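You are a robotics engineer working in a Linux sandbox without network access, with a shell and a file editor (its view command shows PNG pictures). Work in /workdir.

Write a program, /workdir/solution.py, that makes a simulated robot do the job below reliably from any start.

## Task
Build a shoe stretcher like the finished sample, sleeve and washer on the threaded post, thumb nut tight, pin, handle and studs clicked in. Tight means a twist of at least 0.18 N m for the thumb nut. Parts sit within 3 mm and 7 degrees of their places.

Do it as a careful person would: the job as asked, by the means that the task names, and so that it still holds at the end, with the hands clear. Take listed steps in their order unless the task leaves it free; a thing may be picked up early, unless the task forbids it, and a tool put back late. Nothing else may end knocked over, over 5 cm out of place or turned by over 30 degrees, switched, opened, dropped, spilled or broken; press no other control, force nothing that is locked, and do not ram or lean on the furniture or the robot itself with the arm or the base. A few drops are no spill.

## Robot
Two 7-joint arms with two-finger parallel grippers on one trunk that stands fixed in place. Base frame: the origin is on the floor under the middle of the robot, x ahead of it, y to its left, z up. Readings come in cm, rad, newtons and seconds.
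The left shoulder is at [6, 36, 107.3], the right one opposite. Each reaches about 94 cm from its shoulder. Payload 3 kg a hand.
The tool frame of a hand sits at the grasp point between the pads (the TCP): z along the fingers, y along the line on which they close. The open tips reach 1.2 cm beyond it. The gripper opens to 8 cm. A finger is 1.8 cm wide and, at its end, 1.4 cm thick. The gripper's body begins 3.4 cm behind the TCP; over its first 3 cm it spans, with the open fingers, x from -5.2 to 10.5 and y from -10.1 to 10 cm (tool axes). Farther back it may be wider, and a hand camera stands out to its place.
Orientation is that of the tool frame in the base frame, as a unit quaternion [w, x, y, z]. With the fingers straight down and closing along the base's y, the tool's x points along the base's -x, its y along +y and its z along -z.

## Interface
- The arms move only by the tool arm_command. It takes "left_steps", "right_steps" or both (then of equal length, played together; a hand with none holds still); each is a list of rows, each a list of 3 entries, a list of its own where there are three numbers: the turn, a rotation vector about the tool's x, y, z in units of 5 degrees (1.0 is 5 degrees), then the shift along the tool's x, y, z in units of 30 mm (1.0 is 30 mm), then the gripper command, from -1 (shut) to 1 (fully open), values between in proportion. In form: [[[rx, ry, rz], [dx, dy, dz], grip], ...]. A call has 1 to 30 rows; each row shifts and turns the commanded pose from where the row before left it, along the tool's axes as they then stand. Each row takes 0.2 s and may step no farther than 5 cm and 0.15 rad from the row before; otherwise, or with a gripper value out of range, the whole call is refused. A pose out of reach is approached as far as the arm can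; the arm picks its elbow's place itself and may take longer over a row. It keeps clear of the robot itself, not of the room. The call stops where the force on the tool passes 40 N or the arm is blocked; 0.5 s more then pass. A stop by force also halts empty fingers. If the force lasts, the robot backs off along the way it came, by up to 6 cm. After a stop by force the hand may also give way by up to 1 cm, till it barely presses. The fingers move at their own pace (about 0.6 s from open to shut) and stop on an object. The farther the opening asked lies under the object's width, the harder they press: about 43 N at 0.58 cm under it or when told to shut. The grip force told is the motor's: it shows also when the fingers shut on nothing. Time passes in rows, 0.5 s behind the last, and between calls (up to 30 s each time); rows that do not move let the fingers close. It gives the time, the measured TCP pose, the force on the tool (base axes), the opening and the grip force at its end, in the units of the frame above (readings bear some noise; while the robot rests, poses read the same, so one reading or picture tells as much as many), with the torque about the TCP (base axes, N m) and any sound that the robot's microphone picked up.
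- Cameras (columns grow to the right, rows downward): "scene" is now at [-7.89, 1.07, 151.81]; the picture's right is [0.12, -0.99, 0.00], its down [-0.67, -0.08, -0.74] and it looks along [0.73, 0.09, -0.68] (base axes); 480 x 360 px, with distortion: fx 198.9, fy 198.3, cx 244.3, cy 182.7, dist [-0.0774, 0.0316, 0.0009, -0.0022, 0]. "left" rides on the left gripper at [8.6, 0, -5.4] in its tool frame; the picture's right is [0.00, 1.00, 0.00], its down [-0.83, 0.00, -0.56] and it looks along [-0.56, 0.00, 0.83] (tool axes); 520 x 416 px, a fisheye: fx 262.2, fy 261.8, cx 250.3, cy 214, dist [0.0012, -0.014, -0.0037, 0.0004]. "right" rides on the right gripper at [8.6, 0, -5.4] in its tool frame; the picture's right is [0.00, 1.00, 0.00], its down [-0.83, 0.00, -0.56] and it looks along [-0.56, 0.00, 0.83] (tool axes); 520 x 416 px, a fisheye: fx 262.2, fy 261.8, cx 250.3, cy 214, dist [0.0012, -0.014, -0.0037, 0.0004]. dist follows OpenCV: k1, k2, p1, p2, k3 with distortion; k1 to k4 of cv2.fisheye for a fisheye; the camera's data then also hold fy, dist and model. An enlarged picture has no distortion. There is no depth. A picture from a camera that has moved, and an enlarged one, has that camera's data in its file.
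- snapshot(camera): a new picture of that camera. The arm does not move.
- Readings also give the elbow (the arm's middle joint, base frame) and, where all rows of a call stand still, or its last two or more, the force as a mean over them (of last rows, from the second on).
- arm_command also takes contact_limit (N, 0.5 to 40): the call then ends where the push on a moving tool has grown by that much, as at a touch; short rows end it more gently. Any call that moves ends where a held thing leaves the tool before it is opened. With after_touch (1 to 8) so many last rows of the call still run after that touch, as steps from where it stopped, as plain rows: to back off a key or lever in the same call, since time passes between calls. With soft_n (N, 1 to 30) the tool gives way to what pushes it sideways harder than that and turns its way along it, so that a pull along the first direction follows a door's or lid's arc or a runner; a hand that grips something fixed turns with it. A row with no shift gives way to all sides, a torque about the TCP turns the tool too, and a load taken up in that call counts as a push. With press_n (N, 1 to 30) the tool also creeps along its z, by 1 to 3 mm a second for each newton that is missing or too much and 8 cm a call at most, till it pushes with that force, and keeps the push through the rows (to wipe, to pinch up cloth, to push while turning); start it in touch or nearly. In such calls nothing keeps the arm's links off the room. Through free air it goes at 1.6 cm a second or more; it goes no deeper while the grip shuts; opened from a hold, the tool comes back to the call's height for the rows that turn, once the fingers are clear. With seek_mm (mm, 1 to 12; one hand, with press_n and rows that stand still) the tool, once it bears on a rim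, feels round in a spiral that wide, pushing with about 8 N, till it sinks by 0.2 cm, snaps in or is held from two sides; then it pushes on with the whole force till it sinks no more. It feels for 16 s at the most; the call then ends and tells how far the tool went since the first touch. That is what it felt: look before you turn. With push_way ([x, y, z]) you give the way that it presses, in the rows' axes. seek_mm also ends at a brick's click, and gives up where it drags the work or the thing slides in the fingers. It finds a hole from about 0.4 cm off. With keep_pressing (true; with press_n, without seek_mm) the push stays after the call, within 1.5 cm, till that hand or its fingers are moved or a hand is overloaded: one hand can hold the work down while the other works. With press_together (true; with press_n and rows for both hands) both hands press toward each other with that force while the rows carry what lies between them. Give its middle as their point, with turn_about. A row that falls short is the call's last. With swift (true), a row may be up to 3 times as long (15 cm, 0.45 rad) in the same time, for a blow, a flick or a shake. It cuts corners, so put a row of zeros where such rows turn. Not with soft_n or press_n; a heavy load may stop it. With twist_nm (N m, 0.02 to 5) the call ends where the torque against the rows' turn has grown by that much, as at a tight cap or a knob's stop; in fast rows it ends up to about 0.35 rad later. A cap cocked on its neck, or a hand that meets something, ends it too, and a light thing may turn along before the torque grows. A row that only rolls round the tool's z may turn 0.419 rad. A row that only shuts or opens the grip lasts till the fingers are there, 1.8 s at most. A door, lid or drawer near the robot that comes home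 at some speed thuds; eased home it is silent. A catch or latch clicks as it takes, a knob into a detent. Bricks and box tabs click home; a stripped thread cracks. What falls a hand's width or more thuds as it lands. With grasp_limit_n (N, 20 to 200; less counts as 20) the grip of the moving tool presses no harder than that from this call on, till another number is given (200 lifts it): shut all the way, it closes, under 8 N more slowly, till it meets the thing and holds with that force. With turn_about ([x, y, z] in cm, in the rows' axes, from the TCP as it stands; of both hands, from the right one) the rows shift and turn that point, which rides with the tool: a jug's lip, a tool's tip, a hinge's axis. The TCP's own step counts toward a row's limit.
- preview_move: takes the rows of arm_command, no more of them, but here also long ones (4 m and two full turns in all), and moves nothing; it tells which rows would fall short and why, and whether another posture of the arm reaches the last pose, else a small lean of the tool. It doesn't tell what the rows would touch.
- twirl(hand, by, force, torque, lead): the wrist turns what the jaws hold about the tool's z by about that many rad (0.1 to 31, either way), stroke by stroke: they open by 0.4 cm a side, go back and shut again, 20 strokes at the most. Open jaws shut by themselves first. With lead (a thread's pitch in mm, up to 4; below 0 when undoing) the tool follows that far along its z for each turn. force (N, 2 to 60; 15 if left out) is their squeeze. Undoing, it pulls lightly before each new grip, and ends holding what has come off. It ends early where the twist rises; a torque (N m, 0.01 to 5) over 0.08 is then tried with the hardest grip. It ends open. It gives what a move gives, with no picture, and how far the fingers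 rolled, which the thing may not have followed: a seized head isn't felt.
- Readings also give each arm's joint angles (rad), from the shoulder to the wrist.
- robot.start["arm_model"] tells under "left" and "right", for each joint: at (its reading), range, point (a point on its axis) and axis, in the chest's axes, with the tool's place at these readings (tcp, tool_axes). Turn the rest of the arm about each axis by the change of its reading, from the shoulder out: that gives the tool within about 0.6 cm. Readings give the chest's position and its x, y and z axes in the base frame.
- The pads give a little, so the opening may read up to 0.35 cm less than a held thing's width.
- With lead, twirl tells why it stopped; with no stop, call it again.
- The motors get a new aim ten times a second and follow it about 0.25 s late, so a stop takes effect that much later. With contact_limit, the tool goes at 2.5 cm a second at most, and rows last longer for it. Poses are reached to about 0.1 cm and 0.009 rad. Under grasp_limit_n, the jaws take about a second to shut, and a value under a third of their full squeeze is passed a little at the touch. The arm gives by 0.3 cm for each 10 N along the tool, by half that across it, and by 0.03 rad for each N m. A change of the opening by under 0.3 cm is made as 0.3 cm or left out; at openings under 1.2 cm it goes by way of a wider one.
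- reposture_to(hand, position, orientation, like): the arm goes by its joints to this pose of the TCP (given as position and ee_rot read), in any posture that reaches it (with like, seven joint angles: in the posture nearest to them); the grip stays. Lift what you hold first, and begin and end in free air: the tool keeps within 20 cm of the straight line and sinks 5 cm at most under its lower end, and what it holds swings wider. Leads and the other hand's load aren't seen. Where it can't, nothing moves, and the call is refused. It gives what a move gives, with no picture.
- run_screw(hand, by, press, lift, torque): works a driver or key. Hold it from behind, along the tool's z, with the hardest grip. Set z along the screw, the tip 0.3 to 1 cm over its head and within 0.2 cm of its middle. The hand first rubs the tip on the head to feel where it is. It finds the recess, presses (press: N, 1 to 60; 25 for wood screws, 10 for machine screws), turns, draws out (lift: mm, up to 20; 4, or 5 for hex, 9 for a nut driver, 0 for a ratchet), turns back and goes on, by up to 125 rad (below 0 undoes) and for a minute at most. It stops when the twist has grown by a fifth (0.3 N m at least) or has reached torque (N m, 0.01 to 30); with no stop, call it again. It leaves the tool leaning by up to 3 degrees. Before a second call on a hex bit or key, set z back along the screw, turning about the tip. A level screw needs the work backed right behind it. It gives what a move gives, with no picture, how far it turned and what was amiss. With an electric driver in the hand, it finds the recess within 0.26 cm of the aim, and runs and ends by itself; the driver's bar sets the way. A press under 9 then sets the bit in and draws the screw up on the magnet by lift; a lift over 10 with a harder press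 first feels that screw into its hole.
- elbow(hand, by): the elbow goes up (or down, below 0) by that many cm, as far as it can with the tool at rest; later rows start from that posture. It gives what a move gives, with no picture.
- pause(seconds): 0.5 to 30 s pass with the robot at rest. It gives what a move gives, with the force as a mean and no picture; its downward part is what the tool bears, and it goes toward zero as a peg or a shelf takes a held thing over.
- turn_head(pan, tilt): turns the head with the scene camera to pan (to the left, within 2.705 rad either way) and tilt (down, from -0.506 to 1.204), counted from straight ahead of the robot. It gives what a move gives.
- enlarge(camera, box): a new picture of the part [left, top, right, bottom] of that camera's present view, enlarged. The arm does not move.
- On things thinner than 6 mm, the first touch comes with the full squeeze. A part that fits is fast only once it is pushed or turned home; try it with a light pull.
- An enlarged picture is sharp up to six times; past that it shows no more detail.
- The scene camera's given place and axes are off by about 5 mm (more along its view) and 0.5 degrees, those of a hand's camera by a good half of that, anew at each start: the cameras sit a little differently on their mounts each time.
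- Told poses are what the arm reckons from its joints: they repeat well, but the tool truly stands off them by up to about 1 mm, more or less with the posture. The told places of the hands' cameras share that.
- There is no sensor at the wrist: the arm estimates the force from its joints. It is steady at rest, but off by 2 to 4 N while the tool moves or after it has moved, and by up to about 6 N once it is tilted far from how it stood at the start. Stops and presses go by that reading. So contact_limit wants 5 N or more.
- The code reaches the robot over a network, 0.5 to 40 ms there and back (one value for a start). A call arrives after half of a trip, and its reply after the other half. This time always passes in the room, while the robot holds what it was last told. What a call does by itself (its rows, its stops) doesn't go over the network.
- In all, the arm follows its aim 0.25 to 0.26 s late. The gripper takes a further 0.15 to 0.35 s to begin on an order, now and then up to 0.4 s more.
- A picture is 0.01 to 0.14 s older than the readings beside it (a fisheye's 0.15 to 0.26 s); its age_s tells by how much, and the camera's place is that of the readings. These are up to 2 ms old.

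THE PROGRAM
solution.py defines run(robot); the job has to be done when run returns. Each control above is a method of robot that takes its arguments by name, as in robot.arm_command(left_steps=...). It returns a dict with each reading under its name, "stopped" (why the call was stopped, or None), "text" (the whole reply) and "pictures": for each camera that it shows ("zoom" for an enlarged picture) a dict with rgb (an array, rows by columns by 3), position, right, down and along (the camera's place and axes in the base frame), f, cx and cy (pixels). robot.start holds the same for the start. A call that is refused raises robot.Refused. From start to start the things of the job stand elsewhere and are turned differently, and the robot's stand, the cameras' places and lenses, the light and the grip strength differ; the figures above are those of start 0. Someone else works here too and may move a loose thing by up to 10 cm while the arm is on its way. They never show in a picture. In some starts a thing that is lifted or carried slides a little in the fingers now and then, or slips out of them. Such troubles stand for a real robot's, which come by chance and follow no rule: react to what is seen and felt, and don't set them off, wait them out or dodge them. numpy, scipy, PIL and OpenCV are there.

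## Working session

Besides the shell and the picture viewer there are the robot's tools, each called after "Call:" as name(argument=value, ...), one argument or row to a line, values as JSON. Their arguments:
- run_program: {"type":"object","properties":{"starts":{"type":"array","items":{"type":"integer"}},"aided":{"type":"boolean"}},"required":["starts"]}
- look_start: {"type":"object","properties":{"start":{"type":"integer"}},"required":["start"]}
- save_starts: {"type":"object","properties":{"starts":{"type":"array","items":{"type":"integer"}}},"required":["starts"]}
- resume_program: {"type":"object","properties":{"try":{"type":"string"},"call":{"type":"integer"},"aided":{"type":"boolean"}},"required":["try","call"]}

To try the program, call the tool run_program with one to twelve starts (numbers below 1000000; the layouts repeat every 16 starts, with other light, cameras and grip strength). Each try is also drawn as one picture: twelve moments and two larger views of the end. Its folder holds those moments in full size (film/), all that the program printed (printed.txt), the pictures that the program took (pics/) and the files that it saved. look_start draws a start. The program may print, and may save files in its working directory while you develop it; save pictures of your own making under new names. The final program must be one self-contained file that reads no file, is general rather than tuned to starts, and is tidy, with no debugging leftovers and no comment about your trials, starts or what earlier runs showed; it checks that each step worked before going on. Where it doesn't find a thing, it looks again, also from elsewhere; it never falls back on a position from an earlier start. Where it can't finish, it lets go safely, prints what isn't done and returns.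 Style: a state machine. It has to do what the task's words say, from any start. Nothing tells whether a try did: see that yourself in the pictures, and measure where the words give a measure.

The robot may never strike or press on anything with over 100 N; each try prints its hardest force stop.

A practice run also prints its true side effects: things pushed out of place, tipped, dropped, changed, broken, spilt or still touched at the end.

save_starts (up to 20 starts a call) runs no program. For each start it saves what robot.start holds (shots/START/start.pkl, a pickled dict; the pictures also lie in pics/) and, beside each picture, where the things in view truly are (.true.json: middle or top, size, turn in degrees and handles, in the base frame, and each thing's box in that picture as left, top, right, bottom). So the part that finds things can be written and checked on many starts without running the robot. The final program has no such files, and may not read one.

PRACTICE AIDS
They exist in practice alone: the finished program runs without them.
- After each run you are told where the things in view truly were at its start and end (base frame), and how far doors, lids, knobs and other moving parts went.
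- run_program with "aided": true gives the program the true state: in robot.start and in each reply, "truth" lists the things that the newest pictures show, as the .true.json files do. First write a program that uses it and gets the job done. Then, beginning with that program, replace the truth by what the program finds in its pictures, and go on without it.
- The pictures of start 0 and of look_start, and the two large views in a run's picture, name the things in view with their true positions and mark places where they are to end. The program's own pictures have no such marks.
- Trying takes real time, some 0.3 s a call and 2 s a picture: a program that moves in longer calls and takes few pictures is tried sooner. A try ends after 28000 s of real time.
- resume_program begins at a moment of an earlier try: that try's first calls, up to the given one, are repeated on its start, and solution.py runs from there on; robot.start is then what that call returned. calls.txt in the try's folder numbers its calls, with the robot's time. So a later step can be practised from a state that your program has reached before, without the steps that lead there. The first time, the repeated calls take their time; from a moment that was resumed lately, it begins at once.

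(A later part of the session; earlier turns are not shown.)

Call:
run_program(
  starts=[96,97,98,99,100,101,102,103,104,105,106,107],
  aided=false,
)

```text
start 96: the program ran to its end; ended at 849 s after 537 calls; force stops 0; side effects: none; picture: runs/031_start96/film.png
truly, at the start (base frame, cm): stretcher frame middle [75.4, 11.8, 78.4], turned 177.0 degrees; spreader sleeve middle [69.8, 10.5, 77.3], turned -7.0 degrees; left toe half middle [62.3, 35.5, 77.4], turned -12.0 degrees; right toe half middle [78.9, 31.3, 77.4], turned -1.0 degrees; bridge plate middle [68.9, -4.1, 77.4], turned -106.0 degrees; washer middle [62.3, -3.1, 79.0], turned -88.0 degrees; stretcher heel middle [79.5, -8.3, 78.0], turned 117.0 degrees; thumb nut middle [71.4, -30.2, 76.7], turned -109.0 degrees; lock pin middle [61.7, 10.1, 78.0], turned -88.0 degrees; stretcher handle middle [74.0, -21.3, 76.7], turned -170.0 degrees; pressure stud middle [61.4, 19.5, 78.4], turned -88.0 degrees; pressure stud middle [61.6, 14.9, 78.4], turned -88.0 degrees; peg block middle [61.8, 8.1, 77.4], turned -88.0 degrees; rest block middle [68.9, -4.1, 76.6], turned -106.0 degrees; finished sample stretcher middle [86.0, 25.0, 78.8], turned 0.0 degrees
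truly, at the end (base frame, cm): stretcher frame middle [75.2, 11.4, 78.4], turned 177.0 degrees; left toe half middle [76.4, 0.2, 77.7], turned 176.0 degrees; right toe half middle [72.7, 0.5, 77.7], turned 176.0 degrees; bridge plate middle [74.7, 4.5, 79.3], turned 176.0 degrees; washer middle [74.8, 4.6, 79.6], turned -154.0 degrees; stretcher heel middle [75.6, 17.0, 78.0], turned 177.0 degrees; thumb nut middle [74.8, 4.5, 80.4], turned 40.0 degrees; lock pin middle [75.5, 16.9, 79.3], turned -62.0 degrees; stretcher handle middle [75.8, 22.0, 79.1], turned -2.0 degrees; pressure stud middle [76.2, 0.2, 79.2], turned -94.0 degrees; pressure stud middle [72.9, 0.4, 79.2], turned -94.0 degrees
truly, parts that move: stapler arm turns from 0 (shut) to 9 (open) degrees: -0 at the start, -0 to -0 on the way, -0 at the end
choose: there is no way to put the nut on
The shoe stretcher is built.
[537 849s] real 1386 s, cpu 70 s

start 97: the program ran to its end; ended at 836 s after 551 calls; force stops 0; side effects: none; picture: runs/031_start97/film.png
truly, at the start (base frame, cm): stretcher frame middle [71.3, -7.8, 78.4], turned -6.0 degrees; spreader sleeve middle [63.2, 5.6, 77.3], turned 151.0 degrees; left toe half middle [69.7, 13.2, 77.4], turned 7.0 degrees; right toe half middle [78.1, 16.5, 77.4], turned -11.0 degrees; bridge plate middle [68.1, -34.7, 77.4], turned -99.0 degrees; washer middle [62.6, -23.4, 79.0], turned -88.0 degrees; stretcher heel middle [78.2, -45.6, 78.0], turned -160.0 degrees; thumb nut middle [68.1, -45.7, 76.7], turned -159.0 degrees; lock pin middle [62.2, -10.2, 78.0], turned -88.0 degrees; stretcher handle middle [78.6, -21.5, 76.7], turned 5.0 degrees; pressure stud middle [61.9, -0.7, 78.4], turned -88.0 degrees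; pressure stud middle [62.0, -5.4, 78.4], turned -88.0 degrees; rest block middle [68.1, -34.7, 76.6], turned -99.0 degrees; peg block middle [62.3, -12.2, 77.4], turned -88.0 degrees; shoe box lid middle [100.1, -34.9, 99.8], turned -90.0 degrees
truly, at the end (base frame, cm): stretcher frame middle [71.6, -7.7, 78.4], turned -2.0 degrees; spreader sleeve middle [71.9, -0.7, 77.6], turned 179.0 degrees; left toe half middle [70.2, 3.4, 77.7], turned -2.0 degrees; right toe half middle [73.8, 3.3, 77.7], turned -1.0 degrees; bridge plate middle [71.8, -0.8, 79.3], turned -2.0 degrees; washer middle [71.9, -0.8, 79.6], turned -32.0 degrees; stretcher heel middle [71.4, -13.3, 78.0], turned -2.0 degrees; thumb nut middle [71.9, -0.7, 80.4], turned 132.0 degrees; lock pin middle [71.4, -13.2, 79.3], turned -94.0 degrees; stretcher handle middle [71.2, -18.3, 79.1], turned 178.0 degrees; pressure stud middle [70.3, 3.5, 79.2], turned -2.0 degrees; pressure stud middle [73.7, 3.4, 79.2], turned -92.0 degrees
truly, parts that move: stapler arm turns from 0 (shut) to 9 (open) degrees: -0 at the start, -0 to -0 on the way, -0 at the end
The shoe stretcher is built.
[551 836s] real 1344 s, cpu 63 s

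start 98: the program ran to its end; ended at 432 s after 340 calls; force stops 0; side effects: none; picture: runs/031_start98/film.png
truly, at the start (base frame, cm): stretcher frame middle [67.2, -1.0, 78.4], turned 7.0 degrees; spreader sleeve middle [56.1, 19.5, 77.3], turned -6.0 degrees; left toe half middle [63.4, 23.4, 77.4], turned 0.0 degrees; right toe half middle [70.7, 22.8, 77.4], turned 26.0 degrees; bridge plate middle [56.5, -19.2, 77.4], turned -100.0 degrees; washer middle [59.6, -12.3, 79.0], turned -87.0 degrees; stretcher heel middle [67.4, -26.6, 78.0], turned -25.0 degrees; thumb nut middle [76.4, -19.7, 76.7], turned -6.0 degrees; lock pin middle [58.8, 0.9, 78.0], turned -87.0 degrees; stretcher handle middle [59.2, -5.6, 79.5], turned -87.0 degrees; pressure stud middle [58.3, 10.4, 78.4], turned -87.0 degrees; pressure stud middle [58.6, 5.7, 78.4], turned -87.0 degrees; shoe box lid middle [95.1, -24.9, 99.8], turned -90.0 degrees; rest block middle [56.5, -19.2, 76.6], turned -100.0 degrees; empty size 38 shoe box middle [95.1, -24.9, 98.3], turned -90.0 degrees; shoe box lid middle [95.2, -24.7, 90.9], turned -91.0 degrees
truly, at the end (base frame, cm): stretcher frame middle [67.1, -1.3, 78.4], turned 7.0 degrees; spreader sleeve middle [66.4, 5.6, 77.6], turned 32.0 degrees; left toe half middle [64.0, 9.5, 77.7], turned 7.0 degrees; right toe half middle [67.7, 9.9, 77.7], turned 7.0 degrees; bridge plate middle [66.3, 5.6, 79.3], turned -173.0 degrees; washer middle [66.3, 5.7, 79.6], turned -121.0 degrees; stretcher heel middle [67.4, -26.6, 78.0], turned -25.0 degrees; thumb nut middle [79.0, -22.2, 76.7], turned 155.0 degrees; lock pin middle [58.8, 0.9, 78.0], turned -87.0 degrees; stretcher handle middle [59.2, -5.6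, 79.5], turned -87.0 degrees; pressure stud middle [58.3, 10.4, 78.4], turned -87.0 degrees; pressure stud middle [58.5, 5.7, 78.4], turned -87.0 degrees
truly, parts that move: stapler arm turns from 0 (shut) to 9 (open) degrees: -0 at the start, -0 to -0 on the way, -0 at the end
fetch: the fingers did not close on the nut
choose: there is no way to put the nut on
choose: there is no way to put the nut on
choose: there is no way to put the nut on
survey: not found: nut
choose: there is no way to put the nut on
choose: there is no way to put the nut on
choose: there is no way to put the nut on
Not done: nut, heel, pin, handle, right stud, left stud
[340 432s] real 751 s, cpu 153 s

start 99: the program did not end by itself; ended at 37 s after 49 calls; force stops 0; side effects: none; picture: runs/031_start99/film.png
truly, at the start (base frame, cm): stretcher frame middle [77.7, -12.9, 78.4], turned 4.0 degrees; spreader sleeve middle [71.4, -18.4, 77.3], turned -74.0 degrees; left toe half middle [61.4, 17.1, 77.4], turned -3.0 degrees; right toe half middle [76.3, 18.4, 77.4], turned 8.0 degrees; bridge plate middle [64.9, -30.3, 77.4], turned -59.0 degrees; washer middle [62.0, -16.9, 79.0], turned -95.0 degrees; stretcher heel middle [69.1, -40.7, 78.0], turned -67.0 degrees; thumb nut middle [73.3, -29.6, 76.7], turned -27.0 degrees; lock pin middle [63.1, -3.8, 78.0], turned -95.0 degrees; stretcher handle middle [66.1, -12.4, 76.7], turned 138.0 degrees; pressure stud middle [63.9, 5.7, 78.4], turned -95.0 degrees; pressure stud middle [63.5, 1.0, 78.4], turned -95.0 degrees; rest block middle [64.9, -30.3, 76.6], turned -59.0 degrees; peg block middle [62.9, -5.8, 77.4], turned -95.0 degrees; finished sample stretcher middle [86.0, 10.0, 78.8], turned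 0.0 degrees
truly, at the end (base frame, cm): stretcher frame middle [77.7, -12.9, 78.4], turned 4.0 degrees; spreader sleeve middle [71.4, -18.4, 77.3], turned -74.0 degrees; left toe half middle [61.4, 17.1, 77.4], turned -3.0 degrees; right toe half middle [76.3, 18.4, 77.4], turned 8.0 degrees; bridge plate middle [64.9, -30.3, 77.4], turned -59.0 degrees; washer middle [62.0, -16.9, 79.0], turned -95.0 degrees; stretcher heel middle [69.1, -40.7, 78.0], turned -67.0 degrees; thumb nut middle [73.3, -29.6, 76.7], turned -27.0 degrees; lock pin middle [63.1, -3.8, 78.0], turned -95.0 degrees; stretcher handle middle [66.1, -12.4, 76.7], turned 138.0 degrees; pressure stud middle [63.9, 5.7, 78.4], turned -95.0 degrees; pressure stud middle [63.5, 1.0, 78.4], turned -95.0 degrees; rest block middle [64.9, -30.3, 76.6], turned -59.0 degrees; finished sample stretcher middle [86.0, 10.0, 78.8], turned 0.0 degrees; shoe box lid middle [100.1, -29.9, 99.8], turned -90.0 degrees; empty size 38 shoe box middle [100.1, -29.9, 98.3], turned -90.0 degrees

start 100: the program ran to its end; ended at 842 s after 561 calls; force stops 0; side effects: none; picture: runs/031_start100/film.png
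truly, at the start (base frame, cm): stretcher frame middle [69.7, -12.4, 78.4], turned 4.0 degrees; spreader sleeve middle [68.6, 11.3, 77.3], turned 90.0 degrees; left toe half middle [61.7, 20.3, 77.4], turned -15.0 degrees; right toe half middle [70.8, 19.8, 77.4], turned 7.0 degrees; bridge plate middle [56.4, -26.5, 77.4], turned -109.0 degrees; washer middle [59.8, -15.7, 79.0], turned -81.0 degrees; stretcher heel middle [63.8, -45.0, 78.0], turned -35.0 degrees; thumb nut middle [64.0, -30.1, 76.7], turned -176.0 degrees; lock pin middle [57.7, -2.7, 78.0], turned -81.0 degrees; stretcher handle middle [74.0, -15.6, 76.7], turned 85.0 degrees; pressure stud middle [56.2, 6.7, 78.4], turned -81.0 degrees; pressure stud middle [57.0, 2.1, 78.4], turned -81.0 degrees; rest block middle [56.4, -26.5, 76.6], turned -109.0 degrees; peg block middle [58.0, -4.6, 77.4], turned -81.0 degrees; shoe box lid middle [95.1, -29.9, 99.8], turned -90.0 degrees; empty size 38 shoe box middle [95.1, -29.9, 98.3], turned -90.0 degrees
truly, at the end (base frame, cm): stretcher frame middle [65.7, -8.4, 78.4], turned -1.0 degrees; spreader sleeve middle [65.9, -1.5, 77.6], turned 20.0 degrees; left toe half middle [64.1, 2.7, 77.7], turned -2.0 degrees; right toe half middle [67.8, 2.5, 77.7], turned -1.0 degrees; bridge plate middle [65.9, -1.5, 79.3], turned 179.0 degrees; washer middle [65.8, -1.5, 79.6], turned -32.0 degrees; stretcher heel middle [65.6, -14.0, 78.0], turned -1.0 degrees; thumb nut middle [65.8, -1.5, 80.4], turned 115.0 degrees; lock pin middle [65.6, -14.0, 79.3], turned -92.0 degrees; stretcher handle middle [65.5, -19.1, 79.1], turned 178.0 degrees; pressure stud middle [64.3, 2.7, 79.3], turned 179.0 degrees; pressure stud middle [67.6, 2.6, 79.3], turned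 -91.0 degrees
truly, parts that move: stapler arm turns from 0 (shut) to 9 (open) degrees: -0 at the start, -0 to -0 on the way, -0 at the end
present: the part left the fingers
The shoe stretcher is built.
[561 842s] real 1347 s, cpu 70 s

start 101: the program ran to its end; ended at 780 s after 532 calls; force stops 0; side effects: none; picture: runs/031_start101/film.png
truly, at the start (base frame, cm): stretcher frame middle [44.6, 9.3, 78.4], turned -3.0 degrees; spreader sleeve middle [53.8, 22.5, 77.3], turned -74.0 degrees; left toe half middle [41.9, 33.8, 77.4], turned -19.0 degrees; right toe half middle [52.6, 32.1, 77.4], turned -13.0 degrees; bridge plate middle [36.9, -10.4, 77.4], turned -105.0 degrees; washer middle [36.1, -3.5, 79.0], turned -94.0 degrees; stretcher heel middle [41.5, -28.0, 78.0], turned 22.0 degrees; thumb nut middle [43.0, -17.5, 76.7], turned 50.0 degrees; lock pin middle [37.1, 9.7, 78.0], turned -94.0 degrees; stretcher handle middle [50.6, -11.5, 76.7], turned 1.0 degrees; pressure stud middle [37.7, 19.1, 78.4], turned -94.0 degrees; pressure stud middle [37.4, 14.4, 78.4], turned -94.0 degrees; shoe box lid middle [75.1, -14.9, 99.8], turned -90.0 degrees; empty size 38 shoe box middle [75.1, -14.9, 98.3], turned -90.0 degrees; shoe box lid middle [75.2, -14.7, 90.9], turned -91.0 degrees; shoe box middle [75.2, -14.7, 89.3], turned -90.0 degrees
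truly, at the end (base frame, cm): stretcher frame middle [44.6, 9.9, 78.4], turned -2.0 degrees; spreader sleeve middle [44.8, 16.8, 77.6], turned -54.0 degrees; left toe half middle [43.1, 20.9, 77.7], turned -1.0 degrees; right toe half middle [46.7, 20.9, 77.7], turned -2.0 degrees; bridge plate middle [44.8, 16.8, 79.3], turned 178.0 degrees; stretcher heel middle [44.5, 4.4, 78.0], turned -2.0 degrees; thumb nut middle [44.8, 16.9, 80.4], turned -141.0 degrees; lock pin middle [44.4, 4.4, 79.3], turned -35.0 degrees; stretcher handle middle [44.3, -0.7, 79.1], turned 177.0 degrees; pressure stud middle [43.2, 21.0, 79.2], turned -32.0 degrees; pressure stud middle [46.6, 21.0, 79.2], turned -61.0 degrees; leather pump box lid middle [75.0, -55.1, 82.9], turned -93.0 degrees
truly, parts that move: stapler arm turns from 0 (shut) to 9 (open) degrees: -0 at the start, -0 to -0 on the way, -0 at the end
fetch: the handle is not where it was expected
The shoe stretcher is built.
[532 780s] real 1266 s, cpu 61 s

start 102: the program ran to its end; ended at 917 s after 551 calls; force stops 0; side effects: none; picture: runs/031_start102/film.png
truly, at the start (base frame, cm): stretcher frame middle [82.7, -3.7, 78.4], turned -3.0 degrees; spreader sleeve middle [78.0, 13.9, 77.3], turned -128.0 degrees; left toe half middle [71.1, 27.3, 77.4], turned -5.0 degrees; right toe half middle [80.8, 26.8, 77.4], turned 10.0 degrees; bridge plate middle [74.3, -12.4, 77.4], turned -71.0 degrees; washer middle [67.4, -9.6, 79.0], turned -88.0 degrees; stretcher heel middle [76.5, -22.5, 78.0], turned -126.0 degrees; thumb nut middle [82.3, -32.4, 76.7], turned -44.0 degrees; lock pin middle [66.9, 3.6, 78.0], turned -88.0 degrees; stretcher handle middle [78.8, -4.7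, 76.7], turned -90.0 degrees; pressure stud middle [66.5, 13.1, 78.4], turned -88.0 degrees; pressure stud middle [66.7, 8.4, 78.4], turned -88.0 degrees; rest block middle [74.3, -12.4, 76.6], turned -71.0 degrees; peg block middle [67.0, 1.6, 77.4], turned -88.0 degrees; finished sample stretcher middle [91.0, 15.0, 78.8], turned 0.0 degrees; sample sign middle [92.0, -7.5, 77.7], turned -90.0 degrees
truly, at the end (base frame, cm): stretcher frame middle [72.3, 17.8, 78.4], turned 7.0 degrees; spreader sleeve middle [71.4, 24.7, 77.6], turned -138.0 degrees; left toe half middle [69.1, 28.6, 77.7], turned 7.0 degrees; right toe half middle [72.8, 29.0, 77.7], turned 7.0 degrees; bridge plate middle [71.5, 24.7, 79.3], turned 6.0 degrees; washer middle [71.5, 24.7, 79.6], turned -115.0 degrees; stretcher heel middle [73.0, 12.4, 78.0], turned 8.0 degrees; thumb nut middle [71.4, 24.7, 80.4], turned -118.0 degrees; lock pin middle [73.0, 12.3, 79.3], turned -85.0 degrees; stretcher handle middle [73.6, 7.3, 79.1], turned -173.0 degrees; pressure stud middle [69.3, 28.7, 79.2], turned -52.0 degrees; pressure stud middle [72.6, 29.1, 79.2], turned -82.0 degrees
truly, parts that move: stapler arm turns from 0 (shut) to 9 (open) degrees: -0 at the start, -0 to -0 on the way, -0 at the end
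The shoe stretcher is built.
[551 917s] real 1428 s, cpu 79 s

start 103: the program ran to its end; ended at 818 s after 534 calls; force stops 0; side effects: none; picture: runs/031_start103/film.png
truly, at the start (base frame, cm): stretcher frame middle [76.9, 3.0, 78.4], turned -4.0 degrees; spreader sleeve middle [70.4, 0.8, 77.3], turned -152.0 degrees; left toe half middle [62.9, 22.4, 77.4], turned -12.0 degrees; right toe half middle [75.9, 24.7, 77.4], turned -4.0 degrees; bridge plate middle [69.7, -15.0, 77.4], turned -72.0 degrees; washer middle [63.2, -13.2, 79.0], turned -90.0 degrees; stretcher heel middle [72.2, -25.8, 78.0], turned -42.0 degrees; thumb nut middle [71.4, -34.7, 76.7], turned -31.0 degrees; lock pin middle [63.2, 0.0, 78.0], turned -90.0 degrees; stretcher handle middle [68.7, -7.9, 76.7], turned 92.0 degrees; pressure stud middle [63.2, 9.5, 78.4], turned -90.0 degrees; pressure stud middle [63.2, 4.8, 78.4], turned -90.0 degrees; rest block middle [69.7, -15.0, 76.6], turned -72.0 degrees; peg block middle [63.2, -2.0, 77.4], turned -90.0 degrees; shoe box lid middle [100.1, -24.9, 99.8], turned -90.0 degrees; empty size 38 shoe box middle [100.1, -24.9, 98.3], turned -90.0 degrees
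truly, at the end (base frame, cm): stretcher frame middle [76.8, 3.3, 78.4], turned -2.0 degrees; spreader sleeve middle [77.0, 10.3, 77.6], turned -124.0 degrees; left toe half middle [75.3, 14.4, 77.7], turned -2.0 degrees; right toe half middle [79.0, 14.2, 77.7], turned -2.0 degrees; bridge plate middle [77.0, 10.2, 79.3], turned 178.0 degrees; washer middle [77.0, 10.2, 79.6], turned -103.0 degrees; stretcher heel middle [76.6, -2.3, 78.0], turned -2.0 degrees; thumb nut middle [77.0, 10.3, 80.4], turned 32.0 degrees; lock pin middle [76.6, -2.2, 79.3], turned -96.0 degrees; stretcher handle middle [76.4, -7.3, 79.1], turned -3.0 degrees; pressure stud middle [75.5, 14.5, 79.2], turned -62.0 degrees; pressure stud middle [78.8, 14.3, 79.2], turned -91.0 degrees
truly, parts that move: stapler arm turns from 0 (shut) to 9 (open) degrees: -0 at the start, -0 to -0 on the way, -0 at the end
present: the part left the fingers
The shoe stretcher is built.
[534 818s] real 1338 s, cpu 51 s

start 104: the program ran to its end; ended at 1017 s after 604 calls; force stops 0; side effects: none; picture: runs/031_start104/film.png
truly, at the start (base frame, cm): stretcher frame middle [79.0, -4.5, 78.4], turned 10.0 degrees; spreader sleeve middle [80.0, -22.5, 77.3], turned 38.0 degrees; left toe half middle [70.4, 20.0, 77.4], turned -28.0 degrees; right toe half middle [81.2, 20.7, 77.4], turned 16.0 degrees; bridge plate middle [68.8, -31.4, 77.4], turned -68.0 degrees; washer middle [69.2, -15.1, 79.0], turned -94.0 degrees; stretcher heel middle [79.0, -41.4, 78.0], turned -56.0 degrees; thumb nut middle [72.2, -44.0, 76.7], turned -111.0 degrees; lock pin middle [70.2, -1.9, 78.0], turned -94.0 degrees; stretcher handle middle [79.2, -29.3, 76.7], turned 177.0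 degrees; pressure stud middle [70.9, 7.6, 78.4], turned -94.0 degrees; pressure stud middle [70.6, 2.9, 78.4], turned -94.0 degrees; rest block middle [68.8, -31.4, 76.6], turned -68.0 degrees; peg block middle [70.1, -3.9, 77.4], turned -94.0 degrees; finished sample stretcher middle [91.0, 10.0, 78.8], turned 0.0 degrees
truly, at the end (base frame, cm): stretcher frame middle [79.0, -4.2, 78.4], turned 11.0 degrees; spreader sleeve middle [77.6, 2.6, 77.6], turned 80.0 degrees; left toe half middle [75.1, 6.2, 77.7], turned 11.0 degrees; right toe half middle [78.7, 6.9, 77.7], turned 12.0 degrees; bridge plate middle [77.7, 2.5, 79.3], turned -169.0 degrees; washer middle [77.7, 2.6, 79.6], turned 71.0 degrees; stretcher heel middle [80.1, -9.7, 78.0], turned 11.0 degrees; thumb nut middle [77.7, 2.6, 80.4], turned 25.0 degrees; lock pin middle [80.2, -9.7, 79.2], turned -110.0 degrees; stretcher handle middle [80.4, -27.3, 76.7], turned -150.0 degrees; pressure stud middle [70.9, 7.6, 78.4], turned -94.0 degrees; pressure stud middle [70.6, 2.9, 78.4], turned -94.0 degrees
truly, parts that move: stapler arm turns from 0 (shut) to 9 (open) degrees: -0 at the start, -0 to -0 on the way, -0 at the end
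Not done: handle, right stud, left stud
[604 1016s] real 1474 s, cpu 158 s

start 105: the program ran to its end; ended at 859 s after 538 calls; force stops 0; side effects: none; picture: runs/031_start105/film.png
truly, at the start (base frame, cm): stretcher frame middle [78.8, -5.3, 78.4], turned 0.0 degrees; spreader sleeve middle [85.8, -9.0, 77.3], turned 84.0 degrees; left toe half middle [70.1, 26.5, 77.4], turned 9.0 degrees; right toe half middle [82.6, 19.1, 77.4], turned 7.0 degrees; bridge plate middle [69.4, -16.0, 77.4], turned -98.0 degrees; washer middle [67.6, -7.2, 79.0], turned -85.0 degrees; stretcher heel middle [75.9, -25.7, 78.0], turned 103.0 degrees; thumb nut middle [81.9, -34.7, 76.7], turned 65.0 degrees; lock pin middle [66.5, 6.0, 78.0], turned -85.0 degrees; stretcher handle middle [69.6, -10.6, 77.4], turned -93.0 degrees; pressure stud middle [65.7, 15.5, 78.4], turned -85.0 degrees; pressure stud middle [66.1, 10.8, 78.4], turned -85.0 degrees; peg block middle [66.7, 4.0, 77.4], turned -85.0 degrees; rest block middle [69.3, -16.0, 76.6], turned -98.0 degrees; finished sample stretcher middle [91.0, 15.0, 78.8], turned 0.0 degrees
truly, at the end (base frame, cm): stretcher frame middle [74.6, -4.7, 78.4], turned 9.0 degrees; spreader sleeve middle [73.5, 2.1, 77.6], turned -177.0 degrees; left toe half middle [71.1, 5.8, 77.7], turned 9.0 degrees; right toe half middle [74.7, 6.4, 77.7], turned 10.0 degrees; bridge plate middle [73.6, 2.1, 79.3], turned -171.0 degrees; washer middle [73.6, 2.1, 79.6], turned -161.0 degrees; stretcher heel middle [75.5, -10.2, 78.0], turned 9.0 degrees; thumb nut middle [73.5, 2.2, 80.4], turned -4.0 degrees; lock pin middle [75.5, -10.2, 79.3], turned -113.0 degrees; stretcher handle middle [76.3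, -15.2, 79.1], turned -172.0 degrees; pressure stud middle [71.2, 6.0, 79.2], turned -50.0 degrees; pressure stud middle [74.6, 6.5, 79.2], turned -79.0 degrees
truly, parts that move: stapler arm turns from 0 (shut) to 9 (open) degrees: -0 at the start, -0 to -0 on the way, -0 at the end
The shoe stretcher is built.
[538 859s] real 1311 s, cpu 63 s

start 106: the program ran to its end; ended at 808 s after 495 calls; force stops 0; side effects: none; picture: runs/031_start106/film.png
truly, at the start (base frame, cm): stretcher frame middle [55.9, -8.9, 78.4], turned 6.0 degrees; spreader sleeve middle [62.9, 3.7, 77.3], turned 64.0 degrees; left toe half middle [47.5, 9.8, 77.4], turned -8.0 degrees; right toe half middle [60.1, 14.8, 77.4], turned 3.0 degrees; bridge plate middle [48.5, -34.0, 77.4], turned -68.0 degrees; washer middle [47.3, -22.7, 79.0], turned -89.0 degrees; stretcher heel middle [58.4, -34.9, 78.0], turned 171.0 degrees; thumb nut middle [65.4, -51.9, 76.7], turned 131.0 degrees; lock pin middle [47.1, -9.5, 78.0], turned -89.0 degrees; stretcher handle middle [47.1, -16.0, 79.5], turned -89.0 degrees; pressure stud middle [46.9, 0.0, 78.4], turned -89.0 degrees; pressure stud middle [47.0, -4.7, 78.4], turned -89.0 degrees; finished sample stretcher middle [71.0, 5.0, 78.8], turned 0.0 degrees; shoe box lid middle [85.1, -34.9, 99.8], turned -90.0 degrees; rest block middle [48.5, -34.0, 76.6], turned -68.0 degrees; empty size 38 shoe box middle [85.1, -34.9, 98.3], turned -90.0 degrees
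truly, at the end (base frame, cm): stretcher frame middle [55.9, -8.7, 78.4], turned 5.0 degrees; spreader sleeve middle [55.3, -1.7, 77.6], turned 39.0 degrees; left toe half middle [53.2, 2.1, 77.7], turned 4.0 degrees; right toe half middle [56.8, 2.4, 77.7], turned 6.0 degrees; bridge plate middle [55.4, -1.8, 79.3], turned -175.0 degrees; washer middle [55.4, -1.8, 79.6], turned -85.0 degrees; stretcher heel middle [56.4, -14.2, 78.0], turned 4.0 degrees; thumb nut middle [55.3, -1.7, 80.4], turned 20.0 degrees; lock pin middle [56.4, -14.2, 79.3], turned -117.0 degrees; stretcher handle middle [56.8, -19.3, 79.1], turned 4.0 degrees; pressure stud middle [53.4, 2.3, 79.2], turned 6.0 degrees; pressure stud middle [56.7, 2.5, 79.2], turned -84.0 degrees; rest block middle [48.6, -34.0, 76.6], turned -68.0 degrees
truly, parts that move: stapler arm turns from 0 (shut) to 9 (open) degrees: -0 at the start, -0 to -0 on the way, -0 at the end
The shoe stretcher is built.
[495 808s] real 1295 s, cpu 61 s

start 107: the program ran to its end; ended at 818 s after 577 calls; force stops 0; side effects: none; picture: runs/031_start107/film.png
truly, at the start (base frame, cm): stretcher frame middle [62.3, 6.1, 78.4], turned 1.0 degrees; spreader sleeve middle [56.4, 26.4, 77.3], turned -34.0 degrees; left toe half middle [46.8, 31.8, 77.4], turned 3.0 degrees; right toe half middle [62.9, 33.6, 77.4], turned 8.0 degrees; bridge plate middle [47.5, -15.0, 77.4], turned -120.0 degrees; washer middle [46.3, -2.0, 79.0], turned -88.0 degrees; stretcher heel middle [53.9, -25.7, 78.0], turned -18.0 degrees; thumb nut middle [54.7, -3.1, 76.7], turned -37.0 degrees; lock pin middle [45.9, 11.2, 78.0], turned -88.0 degrees; stretcher handle middle [56.9, -13.6, 76.7], turned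 -24.0 degrees; pressure stud middle [45.6, 20.7, 78.4], turned -88.0 degrees; pressure stud middle [45.7, 16.0, 78.4], turned -88.0 degrees; finished sample stretcher middle [71.0, 25.1, 78.8], turned 0.0 degrees; rest block middle [47.5, -15.0, 76.6], turned -120.0 degrees; shoe box lid middle [85.1, -14.9, 99.8], turned -90.0 degrees; empty size 38 shoe box middle [85.1, -14.9, 98.3], turned -90.0 degrees
truly, at the end (base frame, cm): stretcher frame middle [56.5, 13.3, 78.4], turned 1.0 degrees; spreader sleeve middle [56.3, 20.2, 77.6], turned -33.0 degrees; left toe half middle [54.4, 24.3, 77.7], turned 2.0 degrees; right toe half middle [58.1, 24.3, 77.7], turned 2.0 degrees; bridge plate middle [56.4, 20.2, 79.3], turned -178.0 degrees; washer middle [56.3, 20.2, 79.6], turned -148.0 degrees; stretcher heel middle [56.7, 7.7, 78.0], turned 1.0 degrees; thumb nut middle [56.4, 20.2, 80.4], turned -89.0 degrees; lock pin middle [56.6, 7.7, 79.3], turned -92.0 degrees; stretcher handle middle [56.7, 2.6, 79.1], turned 180.0 degrees; pressure stud middle [54.6, 24.4, 79.3], turned -58.0 degrees; pressure stud middle [58.0, 24.4, 79.3], turned -85.0 degrees
truly, parts that move: stapler arm turns from 0 (shut) to 9 (open) degrees: -0 at the start, -0 to -0 on the way, -0 at the end
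fetch: the right toe is not where it was expected
present: the part left the fingers
The shoe stretcher is built.
[577 818s] real 1337 s, cpu 72 s
```

```bash
cd /workdir; ls runs/031_start99 runs/031_start99/pics | head -30 | tr '\n' ' '; echo; tail -n 5 runs/031_start99/printed.txt; tail -n 8 runs/031_start99/notes.txt | cut -c1-200; tail -n 3 runs/031_start99/calls.txt | cut -c1-200
```

```text
runs/031_start99: calls.txt film film.png pics printed.txt solution.py  runs/031_start99/pics: 000_left.json 000_left.png 000_right.json 000_right.png 000_scene.json 000_scene.png 003_left.json 003_left.png 004_zoom.json 004_zoom.png 008_zoom.json 008_zoom.png 009_zoom.json 009_zoom.png 012_right.json 012_right.png 013_zoom.json 013_zoom.png 017_zoom.json 017_zoom.png 018_zoom.json 
47 35.3 s enlarge
48 35.5 s enlarge
49 37.0 s enlargetail: cannot open 'runs/031_start99/notes.txt' for reading: No such file or directory
```

```bash
cd /workdir && grep -n "CHECK washer" -A200 runs/031_start98/notes.txt | grep -v "found \(sample\|peg\|rest\|heel\|pin\|handle\|left\|right\|frame\)" | cut -d: -f2- | cut -c1-190 | head -50
```

```text
[227 270s] CHECK washer left 0.04 askew 0.4 True
209-[227 270s] == choose
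210-[227 270s] site here 62.7
211-[227 270s] site [66.34  2.58] 8 73.7
212-[227 270s] site [65.35  8.58] 8 73.9
213-[227 270s] site [69.34  2.57] 8 318.5
214-[227 270s] site [68.35  8.58] 8 73.9
215-[227 270s] site [64.36 14.58] 8 74.1
216-[227 270s] site [71.34  4.57] -8 79.9
217-[227 270s] site [66.33 -3.42] 8 73.8
218-[227 270s] site [68.33 -1.42] -8 74.2
219-[227 270s] site [67.36 14.58] 8 74.8
220-[227 270s] site [73.34  0.57] 0 313.0
221-[227 270s] site here 62.7
222-[227 270s] site [66.34  2.58] 8 73.7
223-[227 270s] site [65.35  8.58] 8 73.9
224-[227 270s] site [69.34  2.57] 8 318.5
225-[227 270s] site [68.35  8.58] 8 73.9
226-[227 270s] site [64.36 14.58] 8 74.1
227-[227 270s] site [71.34  4.57] -8 79.9
228-[227 270s] site [66.33 -3.42] 8 73.8
229-[227 270s] site [68.33 -1.42] -8 74.2
230-[227 270s] site [67.36 14.58] 8 74.8
231-[227 270s] site [73.34  0.57] 0 313.0
232-[227 270s] site here 62.7
233-[227 270s] site [66.34  2.58] 8 73.7
234-[227 270s] site [65.35  8.58] 8 73.9
235-[227 270s] site [69.34  2.57] 8 318.5
236-[227 270s] site [68.35  8.58] 8 73.9
237-[227 270s] site [64.36 14.58] 8 74.1
238-[227 270s] site [71.34  4.57] -8 79.9
239-[227 270s] site [66.33 -3.42] 8 73.8
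240-[227 270s] site [68.33 -1.42] -8 74.2
241-[227 270s] site [67.36 14.58] 8 74.8
242-[227 270s] site [73.34  0.57] 0 313.0
243-[227 270s] SETBACK there is no way to put the nut on
244-[227 270s] == recover
245-[228 286s] == survey
254-[246 296s]   found nut 1.00 [ 78.88 -22.16  76.18] -86 up [ 0.   -0.01  1.  ] False
256-[247 296s] == choose
257-[247 296s] site here 61.9
258-[247 296s] site [67.36  2.59] 8 318.5
259-[247 296s] site [65.36  8.59] 8 73.9
260-[247 296s] site [70.36  0.59] 8 312.8
261-[247 296s] site [69.36  6.59] 8 79.5
262-[247 296s] site [64.36 14.59] 8 74.1
263-[247 296s] site [65.36 -1.41] 0 73.9
264-[247 296s] site [67.36 12.59] 8 74.0
265-[247 296s] site [72.36  4.59] 8 318.5
266-[247 296s] site [68.36 -3.41] 8 312.8
```

```bash
cd /workdir && cat src/60_planner.py
```

```text
# ---------------------------------------------------------------- planning

# One thing taken and put: to a pose on the table, or with no goal to its seat.
Move = namedtuple("Move", "name arm grasp origin goal")

ROOMY, TIGHT = 1.4, 0.45   # how much wider than a thing the fingers may open
EXTRA_MOVE = 6.0
RELAYS = 3                 # how often a part may have to be laid down to right it


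def strain(arm, tools):
    """How hard it is for an arm to reach each of the poses; endless where it cannot."""
    postures, ease = arm.chain.solve(tools)
    wrists = tools[:, :3, 3] - 21 * tools[:, :3, 2]
    other_hand = arm.parking[:2, 3] * (1, -1)
    room = np.minimum(np.linalg.norm(tools[:, :2, 3] - other_hand, axis=1),
                      np.linalg.norm(wrists[:, :2] - other_hand, axis=1))
    cost = 8 * np.maximum(0.3 - ease, 0) + 0.1 * np.abs(postures[:, 6] + 0.4)
    cost += 0.03 * np.maximum(65 - room, 0)
    return np.where((ease > 0.04) & (room > 28), cost, np.inf)


def hand_costs(kind, holds, places, bodies, margin=0.0):
    """The tool's pose for each grasp on a thing at each of the places, and how awkward
    it is among the bodies; endless where there is no room."""
    tools = places @ np.array([hold.tool for hold in holds])[:, None]
    widths = np.outer([hold.width for hold in holds], np.ones(len(places)))
    free = (np.abs(tools[..., 2, 1]) < 0.3) & (tools[..., 2, 2] < -0.2)
    free &= [[not touches(apply(hold.tool, HAND_POINTS), [(kind.shape, SAME)], 0.3).any()] for hold in holds]
    free[free] = ~fingers_clash(tools[free], widths[free] + TIGHT, bodies, margin, stroke=TIGHT)
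    free[free] = ~clashes(spread(tools[free], HAND_POINTS), bodies, 0.7 + 3 * margin)
    camera_height = tools[..., 2, :3] @ unit(CAMERA_MOUNT[:3, 3])
    costs = np.arccos(np.clip(-tools[..., 2, 2], -1, 1)) + 4 * np.maximum(0.5 - camera_height, 0)
    costs[free] += fingers_clash(tools[free], widths[free] + ROOMY, bodies, room=0.2, stroke=ROOMY)
    return tools, np.where(free, costs, np.inf)


@functools.lru_cache(maxsize=None)
def landing_grasps(kind):
    """For each landing on a bare table, the grasps that can leave a part so and those that can take it."""
    return [[np.isfinite(hand_costs(kind, kind.grasps, raised(T, TABLE) @ kind.alike, [])[1]).any(1)
             for T in landing] for landing in kind.landings]


def relayed(kind, puts, times=1):
    """The costs of putting a part on, by arm and grasp, if it may be laid down on its way."""
    for _ in range(times):
        puts = np.min([puts] + [np.where(leaves, puts[:, takes].min(initial=np.inf) + EXTRA_MOVE, puts)
                                for leaves, takes in landing_grasps(kind)], 0)
    return puts


def can_press(kind, tools, seats):
    """Whether a part that is held so at these seats can be clicked in with the same grip."""
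    true = np.abs(wrap(np.arctan2(seats[..., 1, 0], seats[..., 0, 0]), 2 * np.pi / kind.turns)) < 0.01
    return true & (tools[..., 2, 2] < -0.68) & (kind.fastening == "click")


def track(name, site):
    """Points on a thing all along the last of its way to its place."""
    kind = KINDS[name]
    poses = [SAME] if name == "frame" else [
        kind.before_seat(distance) for distance in np.linspace(0, kind.entry + 1.0, 4)]
    return spread(site @ np.array(poses), kind.shape.points[::4]).reshape(-1, 3)


class Planner:
    """Chooses arms, grasps and places. Costs are arrays over arm, grasp and place."""

    def __init__(self, bench, arms):
        self.bench, self.arms = bench, arms
        self.site = None     # where the frame is still to be moved
        self.refused = []    # sites at which the work got stuck
        self.failed = []     # moves that went wrong

    @staticmethod
    def costs(arms, kind, holds, places, bodies, margin=0.0):
        """What it costs each arm to have its hand in each grasp on a thing at each of the places."""
        tools, costs = hand_costs(kind, holds, places, bodies, margin)
        result, free = np.array([costs] * len(arms)), np.isfinite(costs)
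        if free.any():
            result[:, free] += [strain(arm, tools[free]) for arm in arms]
        return result

    def pick_costs(self, name, bodies=None, kind=None):
        kind, place = kind or KINDS[name], self.bench.place_of(name)
        bodies = bodies or self.bench.bodies(name) + placed(place, self.bench.group(name)[1:])
        costs = self.costs(self.arms, kind, kind.grasps, place @ kind.alike, bodies)
        tools = place @ kind.alike @ np.array([hold.tool for hold in kind.grasps])[:, None]
        for move in self.failed:
            costs += 1.5 * (np.abs(tools - move.origin @ move.grasp.tool).max((2, 3)) < 0.4)
        idle = [apart(arm.pose, arm.parking)[0] < 3 for arm in self.arms]
        return costs + np.add.outer(0.4 * np.array(idle), [hold.cost for hold in kind.grasps])[..., None]

    def seat_costs(self, name, site, others, arms=None, holds=None, margin=0.0):
        """The poses in the frame's axes in which a part may be put on, and their costs."""
        kind, arms, holds = KINDS[name], arms or self.arms, holds or KINDS[name].grasps
        turns = AROUND if kind.fastening else kind.alike
        bodies = others + placed(site, assembly(name))

        def costs_at(distance):
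            return self.costs(arms, kind, holds, site @ kind.before_seat(distance) @ turns, bodies, margin)

        costs = costs_at(0.0)
        seats = pose(kind.seat) @ turns
        if touches(track(name, site), others, 0.4 + 3 * margin).any():
            costs += np.inf
        elif kind.way[2]:
            costs = np.minimum(costs, costs_at(kind.loose) + 0.5)
        else:
            costs = np.maximum(costs, costs_at(kind.entry + 1.0))
        if kind.fastening == "click":
            costs += 3.0 * ~can_press(kind, seats @ np.array([hold.tool for hold in holds])[:, None], seats)
        return seats, costs

    def nut_arms(self, site):
        """The arm on the toe's side, which turns the nut, and the one that holds the rail."""
        return self.arms if site[1, 1] > 0 else self.arms[::-1]

    def rail_costs(self, site, others):
        return self.costs(self.nut_arms(site)[1:], KINDS["frame"], RAIL_HOLDS, site[None],
                          others + [(TURNING_ROOM, site)]).ravel()

    def tightening_cost(self, site, others):
        nut = PARTS["nut"]
        turning = self.costs(self.nut_arms(site)[:1], nut, nut.grasps[:1],
                             site @ pose(nut.seat) @ AROUND[6:], others)
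        return turning.max() + self.rail_costs(site, others).min()

    def tightening(self):
        """The move that takes the nut on its post, with the hand's camera over the toe."""
        nut, site = PARTS["nut"], self.bench.lying["frame"]
        if not np.isfinite(self.tightening_cost(site, self.bench.bodies("frame"))):
            return None
        origin = nearest(self.bench.place_of("nut") @ nut.alike, site @ AROUND[8])
        return Move("nut", self.nut_arms(site)[0], nut.grasps[0], origin, None)

    def seat_for(self, name, arm):
        """The best of the poses in which the part that an arm holds may be put on."""
        hold = Grasp(inverse(arm.hold.pose), arm.gap, 0.0, False)
        for margin in (0.0, -0.12):
            seats, costs = self.seat_costs(name, self.bench.lying["frame"],
                                           self.bench.bodies(name, "frame"), [arm], [hold], margin)
            if np.isfinite(costs.min()):
                return seats[costs.argmin()]
        raise Setback(f"the {name} cannot be put on as it is held")

    def goal_costs(self, name, site, others):
        if name == "frame":
            return self.costs(self.arms, KINDS[name], KINDS[name].grasps, site[None], others)
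        return self.seat_costs(name, site, others)[1]

    def in_the_way(self, name, site):
        """The loose parts that lie where a thing has to go."""
        points, later = track(name, site), list(KINDS)[list(KINDS).index(name) + 1:]
        return [other for other in later if other in self.bench.lying
                and touches(points, [(KINDS[other].shape, self.bench.lying[other])], 0.8).any()]

    def spots(self, step):
        """Points all over the known part of the table."""
        (x0, y0), (x1, y1) = self.bench.extent
        return apply(self.bench.lying["sample"], box(np.arange(x0, x1, step), np.arange(y0, y1, 2), [0]))

    def on_table(self, clouds):
        local = apply(inverse(self.bench.lying["sample"]), clouds)[..., :2]
        return in_box(local, *self.bench.extent).all(-1)

    def overreach(self, points):
        """How far the points lie beyond the easy reach of both arms."""
        return sum(np.maximum(np.linalg.norm((points - arm.chain.shoulder)[..., :2], axis=-1) - 74, 0)
                   for arm in self.arms)

    def other_sites(self, count):
        """Promising poses for the frame, with room for the whole stretcher."""
        bench, here = self.bench, self.bench.lying["frame"]
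        yaws = yaw_of(bench.lying["sample"]) + np.radians([0, 8, -8, 180])
        sites = np.array([flat(*point, yaw) for point in self.spots(1.0) for yaw in yaws])
        sites = sites[self.on_table(spread(sites, box((-4, 4), (-19, 7), [0])))]
        zones = spread(sites, WORK_ZONE)
        free = ~clashes(zones, bench.bodies("frame", *PARTS), 0.6)
        sites, zones = sites[free], zones[free]
        rough = (0.5 * self.overreach(sites[:, :3, 3]) + 0.1 * self.overreach(zones.mean(1))
                 + 0.05 * np.linalg.norm((sites - here)[:, :3, 3], axis=1)
                 + 2.0 * np.linalg.norm((sites - here)[:, :3, 0], axis=1))
        for name in PARTS.keys() & bench.lying.keys():
            rough += 2.0 * clashes(zones, [(PARTS[name].shape, bench.lying[name])], 0.6)
        for site in self.refused:
            rough += 20 * (np.linalg.norm((sites - site)[:, :3, 3], axis=1) < 3)
        sites = sites[np.argsort(rough)]
        return distinct(sites, np.hstack([sites[:, :2, 3] * (2, 1), 8 * sites[:, :2, 0]]), 5.0, count)

    def choose_site(self):
        """Leaves the frame where it is, unless the job is much easier with it elsewhere."""
        bench, here = self.bench, self.bench.lying["frame"]
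        fixed = bench.bodies("frame", *PARTS)
        picks = {name: self.pick_costs(name).min(2) for name in ("frame", *PARTS) if name in bench.lying}

        def effort(site, enough):
            total = 0.0 if "heel" in bench.fitted else min(self.tightening_cost(site, fixed), 300)
            blockers = set()
            for name in list(picks)[site is here:]:
                pick, put = picks[name], self.goal_costs(name, site, fixed).min(2)
                if np.isinf(pick).all() and name != "frame":
                    moved = bench.bodies(name, "frame") + placed(site, bench.group("frame"))
                    pick = self.pick_costs(name, moved).min(2)
                relay = (pick + relayed(KINDS[name], put, RELAYS)).min() + 3 * EXTRA_MOVE * (not KINDS[name].spare)
                total += min((pick + put).min(), relay, put.min() + 60, 300)
                blockers.update(self.in_the_way(name, site))
                if total > enough:
                    break
            return total + EXTRA_MOVE * len(blockers)

        self.site, least = None, effort(here, np.inf)
        note("site here %.1f" % least)  #DEV
        if least > 2 * EXTRA_MOVE + 2.0 * len(picks):
            for site in self.other_sites(10):
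                extra = 2 * EXTRA_MOVE + 2 * apart(here, site)[1]
                total = extra + effort(site, least - extra)
                note("site", site[:2, 3], round(np.degrees(yaw_of(site))), "%.1f" % total)  #DEV
                if total < least:
                    self.site, least = site, total

    def frame_goal(self):
        return self.bench.lying["frame"] if self.site is None else self.site

    def move_for(self, name, picks, puts, goal):
        """The cheapest move, from the costs of picking and those of putting by arm and grasp."""
        total = picks + puts[..., None]
        arm, hold, alike = np.unravel_index(total.argmin(), total.shape)
        if not np.isfinite(total.min()):
            return None
        kind = KINDS[name]
        return Move(name, self.arms[arm], kind.grasps[hold],
                    self.bench.place_of(name) @ kind.alike[alike], goal)

    def regrip(self, name):
        """The move that takes a part where it sits on the frame, to turn it true and bring it home."""
        kind, bench = KINDS[name], self.bench
        seats, puts = self.seat_costs(name, bench.lying["frame"], bench.bodies("frame"))
        costs = self.pick_costs(name)
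        for k, start in enumerate(bench.fitted[name] @ kind.alike):
            end = nearest(pose(kind.seat) @ kind.alike, start)
            passed = [apart(start, T)[1] + apart(T, end)[1] < apart(start, end)[1] + 0.3 for T in seats]
            costs[..., k] += puts[..., passed].max(2)
        return self.move_for(name, costs, np.zeros(puts.shape[:2]), None)

    def free_places(self, name, resting, bodies):
        """For a few handy spots on the table, the ways in which a resting part has room there."""
        kind, spots = KINDS[name], self.spots(2.0)
        turns = (AROUND[:12 // kind.turns if abs(resting[2, 2]) > 0.99 else 12]
                 @ pose(-apply(resting, kind.shape.middle) * (1, 1, 0)))
        moves = np.array([pose(spot) @ turns for spot in spots])
        footprint = apply(resting, kind.shape.points) * (1, 1, 0) + Z * 1.1
        outlines = spread(moves.reshape(-1, 4, 4), distinct(footprint, footprint, 0.8, 60))
        free = (self.on_table(outlines) & ~clashes(outlines, bodies, 1.0)).reshape(moves.shape[:2])
        rank = (self.overreach(spots) + 0.3 * self.bench.brink(spots, 7.0) - 2 * free.mean(1)
                + 0.2 * np.linalg.norm(spots - self.bench.place_of(name)[:3, 3], axis=1)
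                + 0.1 * np.linalg.norm(spots - self.frame_goal()[:3, 3], axis=1)
                + 2 * clashes(spots[:, None] + lathe([(2.2, 1.1), (3.5, 1.1)]), bodies, 0.8))
        order = np.argsort(np.where(free.any(1), rank, np.inf))[:free.any(1).sum()]
        return [moves[k][free[k]] for k in distinct(order, spots[order], 5.0, 8)]

    def aside(self, name, later, keep_clear=(), kind=None):
        """The move that lays a part down elsewhere, given what it costs to put it on later."""
        kind, others, picks = kind or KINDS[name], self.bench.bodies(name), self.pick_costs(name, kind=kind)
        later = later + [hold.cost for hold in kind.grasps]
        bodies = [*others, *keep_clear, (WORK_ROOM, self.frame_goal())]

        def totals(places, known):
            """Adds to the known costs by arm and grasp those at the places."""
            useful = np.flatnonzero(np.isfinite(known).any(0))
            result = np.full((*known.shape, len(places), kind.turns), np.inf)
            result[:, useful] = self.costs(
                self.arms, kind, [kind.grasps[k] for k in useful],
                (places[:, None] @ kind.alike).reshape(-1, 4, 4), others).reshape(result[:, useful].shape)
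            return result + known[..., None, None]

        least, best = np.inf, None
        for (let_go, resting), (leaves, takes) in zip(kind.landings, landing_grasps(kind)):
            if picks[:, leaves].min(initial=np.inf) + later[:, takes].min(initial=np.inf) >= least:
                continue
            for moves in self.free_places(name, resting, bodies):
                way = np.linalg.norm((moves - self.bench.place_of(name))[:, :3, 3], axis=1)
                onward = totals(moves @ resting, later).min((0, 1, 3)) + 0.04 * way
                total = totals(moves @ let_go, picks.min(2)) + onward[:, None]
                if total.min() < least:
                    arm, hold, k, j = np.unravel_index(total.argmin(), total.shape)
                    least, best = total.min(), Move(
                        name, self.arms[arm], kind.grasps[hold],
                        self.bench.place_of(name) @ kind.alike[picks[arm, hold].argmin()],
                        tuple(moves[k] @ T @ kind.alike[j] for T in (let_go, resting)))
        return best

    def pluck(self, name, keep_clear=()):
        """The move that takes a part by whatever the fingers can reach, and lets it go in the open."""
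        kind = KINDS[name]
        askew = grounded(kind.shape, pose((0, 0, 0), self.bench.lying[name][:3, :3]))
        holds = pinches(kind.shape, askew)
        best = self.pick_costs(name, kind=replace(kind, turns=1, grasps=holds)).min((0, 2)).argsort()[:12]
        later = np.hstack([self.later_costs(name), np.full((2, len(best)), np.inf)])
        return self.aside(name, later, keep_clear, replace(
            kind, rests=(), drops=((askew, kind.at_rest(askew)),), grasps=(*kind.grasps, *(holds[k] for k in best))))

    def drag(self, name):
        """The move that slides a part over the table, under the fingertips, to where it can be gripped."""
        if self.bench.propped(name, "frame"):
            return None
        kind, place, others = KINDS[name], self.bench.lying[name], self.bench.bodies(name)
        points = apply(place, kind.shape.points[::2])
        x, y, top = points[points[:, 2] > points[:, 2].max() - 0.15].mean(0)
        presses = grasps(0.0, (x, y), top, range(0, 360, 15), (0, -28, 35), place)
        points[:, 2] = np.maximum(points[:, 2], TABLE) + 0.1
        shifts = np.array([pose(shift) for shift in lathe([(2, 0), (3.5, 0), (5.5, 0)], sides=16)])
        swept = np.hstack([points + share * shifts[:, None, :3, 3] for share in np.linspace(0.25, 1.1, 5)])
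        shifts = shifts[~clashes(swept, others, -0.05) & self.on_table(spread(shifts, points))]
        ends = np.array([place, *(shifts @ place)])
        total = self.costs(self.arms, kind, presses, ends, others)
        total += total[..., :1] + 0.2 * np.linalg.norm((ends - place)[:, :3, 3], axis=1)
        later = self.later_costs(name)[..., None]
        total += [(self.costs(self.arms, kind, kind.grasps, T @ kind.alike, others) + later).min() for T in ends]
        arm, press, end = np.unravel_index(total.argmin(), total.shape)
        return Move(name, self.arms[arm], presses[press], place, (ends[end],) * 2) if end else None

    def later_costs(self, name):
        """What it will cost in the end to put a part on, by arm and grasp."""
        later = self.goal_costs(name, self.frame_goal(), self.bench.bodies("frame", *PARTS)).min(2)
        return np.minimum(relayed(KINDS[name], later, RELAYS), (RELAYS + 2) * EXTRA_MOVE)

    def clear_away(self, name, keep_clear=()):
        """The move that gets a loose part out of the way."""
        return self.aside(name, self.later_costs(name), keep_clear) or self.pluck(name, keep_clear)

    def own_move(self, name):
        """The move that brings a thing where it belongs, or to where fewer moves can."""
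        if name in self.bench.fitted:
            return self.tightening() if name == "nut" else self.regrip(name)
        site, picks = self.frame_goal(), self.pick_costs(name)
        puts = self.goal_costs(name, site, self.bench.bodies(name, "frame")).min(2)
        if name == "frame" or np.isfinite(picks.min(2) + puts).any():
            return self.move_for(name, picks, puts, (site, site) if name == "frame" else None)
        for _ in range(RELAYS):
            later, puts = puts, relayed(KINDS[name], puts)
            if np.isfinite(picks.min(2) + puts).any():
                return self.aside(name, later)
        return None

    def make_room(self, name, plan):
        """The move that takes away a loose part which alone spoils a plan for a thing."""
        bench = self.bench
        ends = [bench.place_of(name), self.frame_goal() @ pose(KINDS[name].seat or (0, 0, 0))]
        gaps = {other: min(apart(T, bench.lying[other])[0] for T in ends) for other in PARTS
                if other != name and other in bench.lying and PARTS[other].spare}
        for other in sorted(gaps, key=gaps.get)[:4]:
            place = bench.lying.pop(other)
            helps = plan(name)
            bench.lying[other] = place
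            if helps and (move := self.clear_away(other, [(HAND_ROOM, T) for T in ends])):
                return move
        return None

    def stranded(self, name):
        """Whether the growing stretcher will shut a loose part in."""
        bodies = self.bench.bodies("frame", *PARTS) + placed(self.frame_goal(), assembly(name))
        return not np.isfinite(self.pick_costs(name, bodies).min())

    def options(self, part):
        """Moves that may help to put a part on, the best first; None for those that fail."""
        bench, name = self.bench, part if self.site is None else "frame"
        for other in PARTS:
            if other in bench.lying and PARTS[other].spare and self.stranded(other):
                yield self.clear_away(other)
        for other in self.in_the_way(name, self.frame_goal()):
            yield self.clear_away(other) or self.make_room(other, self.clear_away) or self.drag(other)
            return
        yield self.own_move(name)
        stuck = name in PARTS and name in bench.lying and np.isinf(self.pick_costs(name)).all()
        yield stuck and bench.propped(name) and self.pluck(name)
        yield self.make_room(name, self.own_move)
        yield stuck and (self.pluck(name) or self.make_room(name, self.pluck) or self.drag(name))

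    def next_move(self, part):
        """The move that best helps to put a part on, or None."""
        for _ in range(3):
            if move := next(filter(None, self.options(part)), None):
                return move
            self.refused.append(self.frame_goal())
            self.choose_site()
        if part in self.bench.lying:
            return self.clear_away(part, [(PARTS[part].shape, self.bench.lying[part])])
        return None
```

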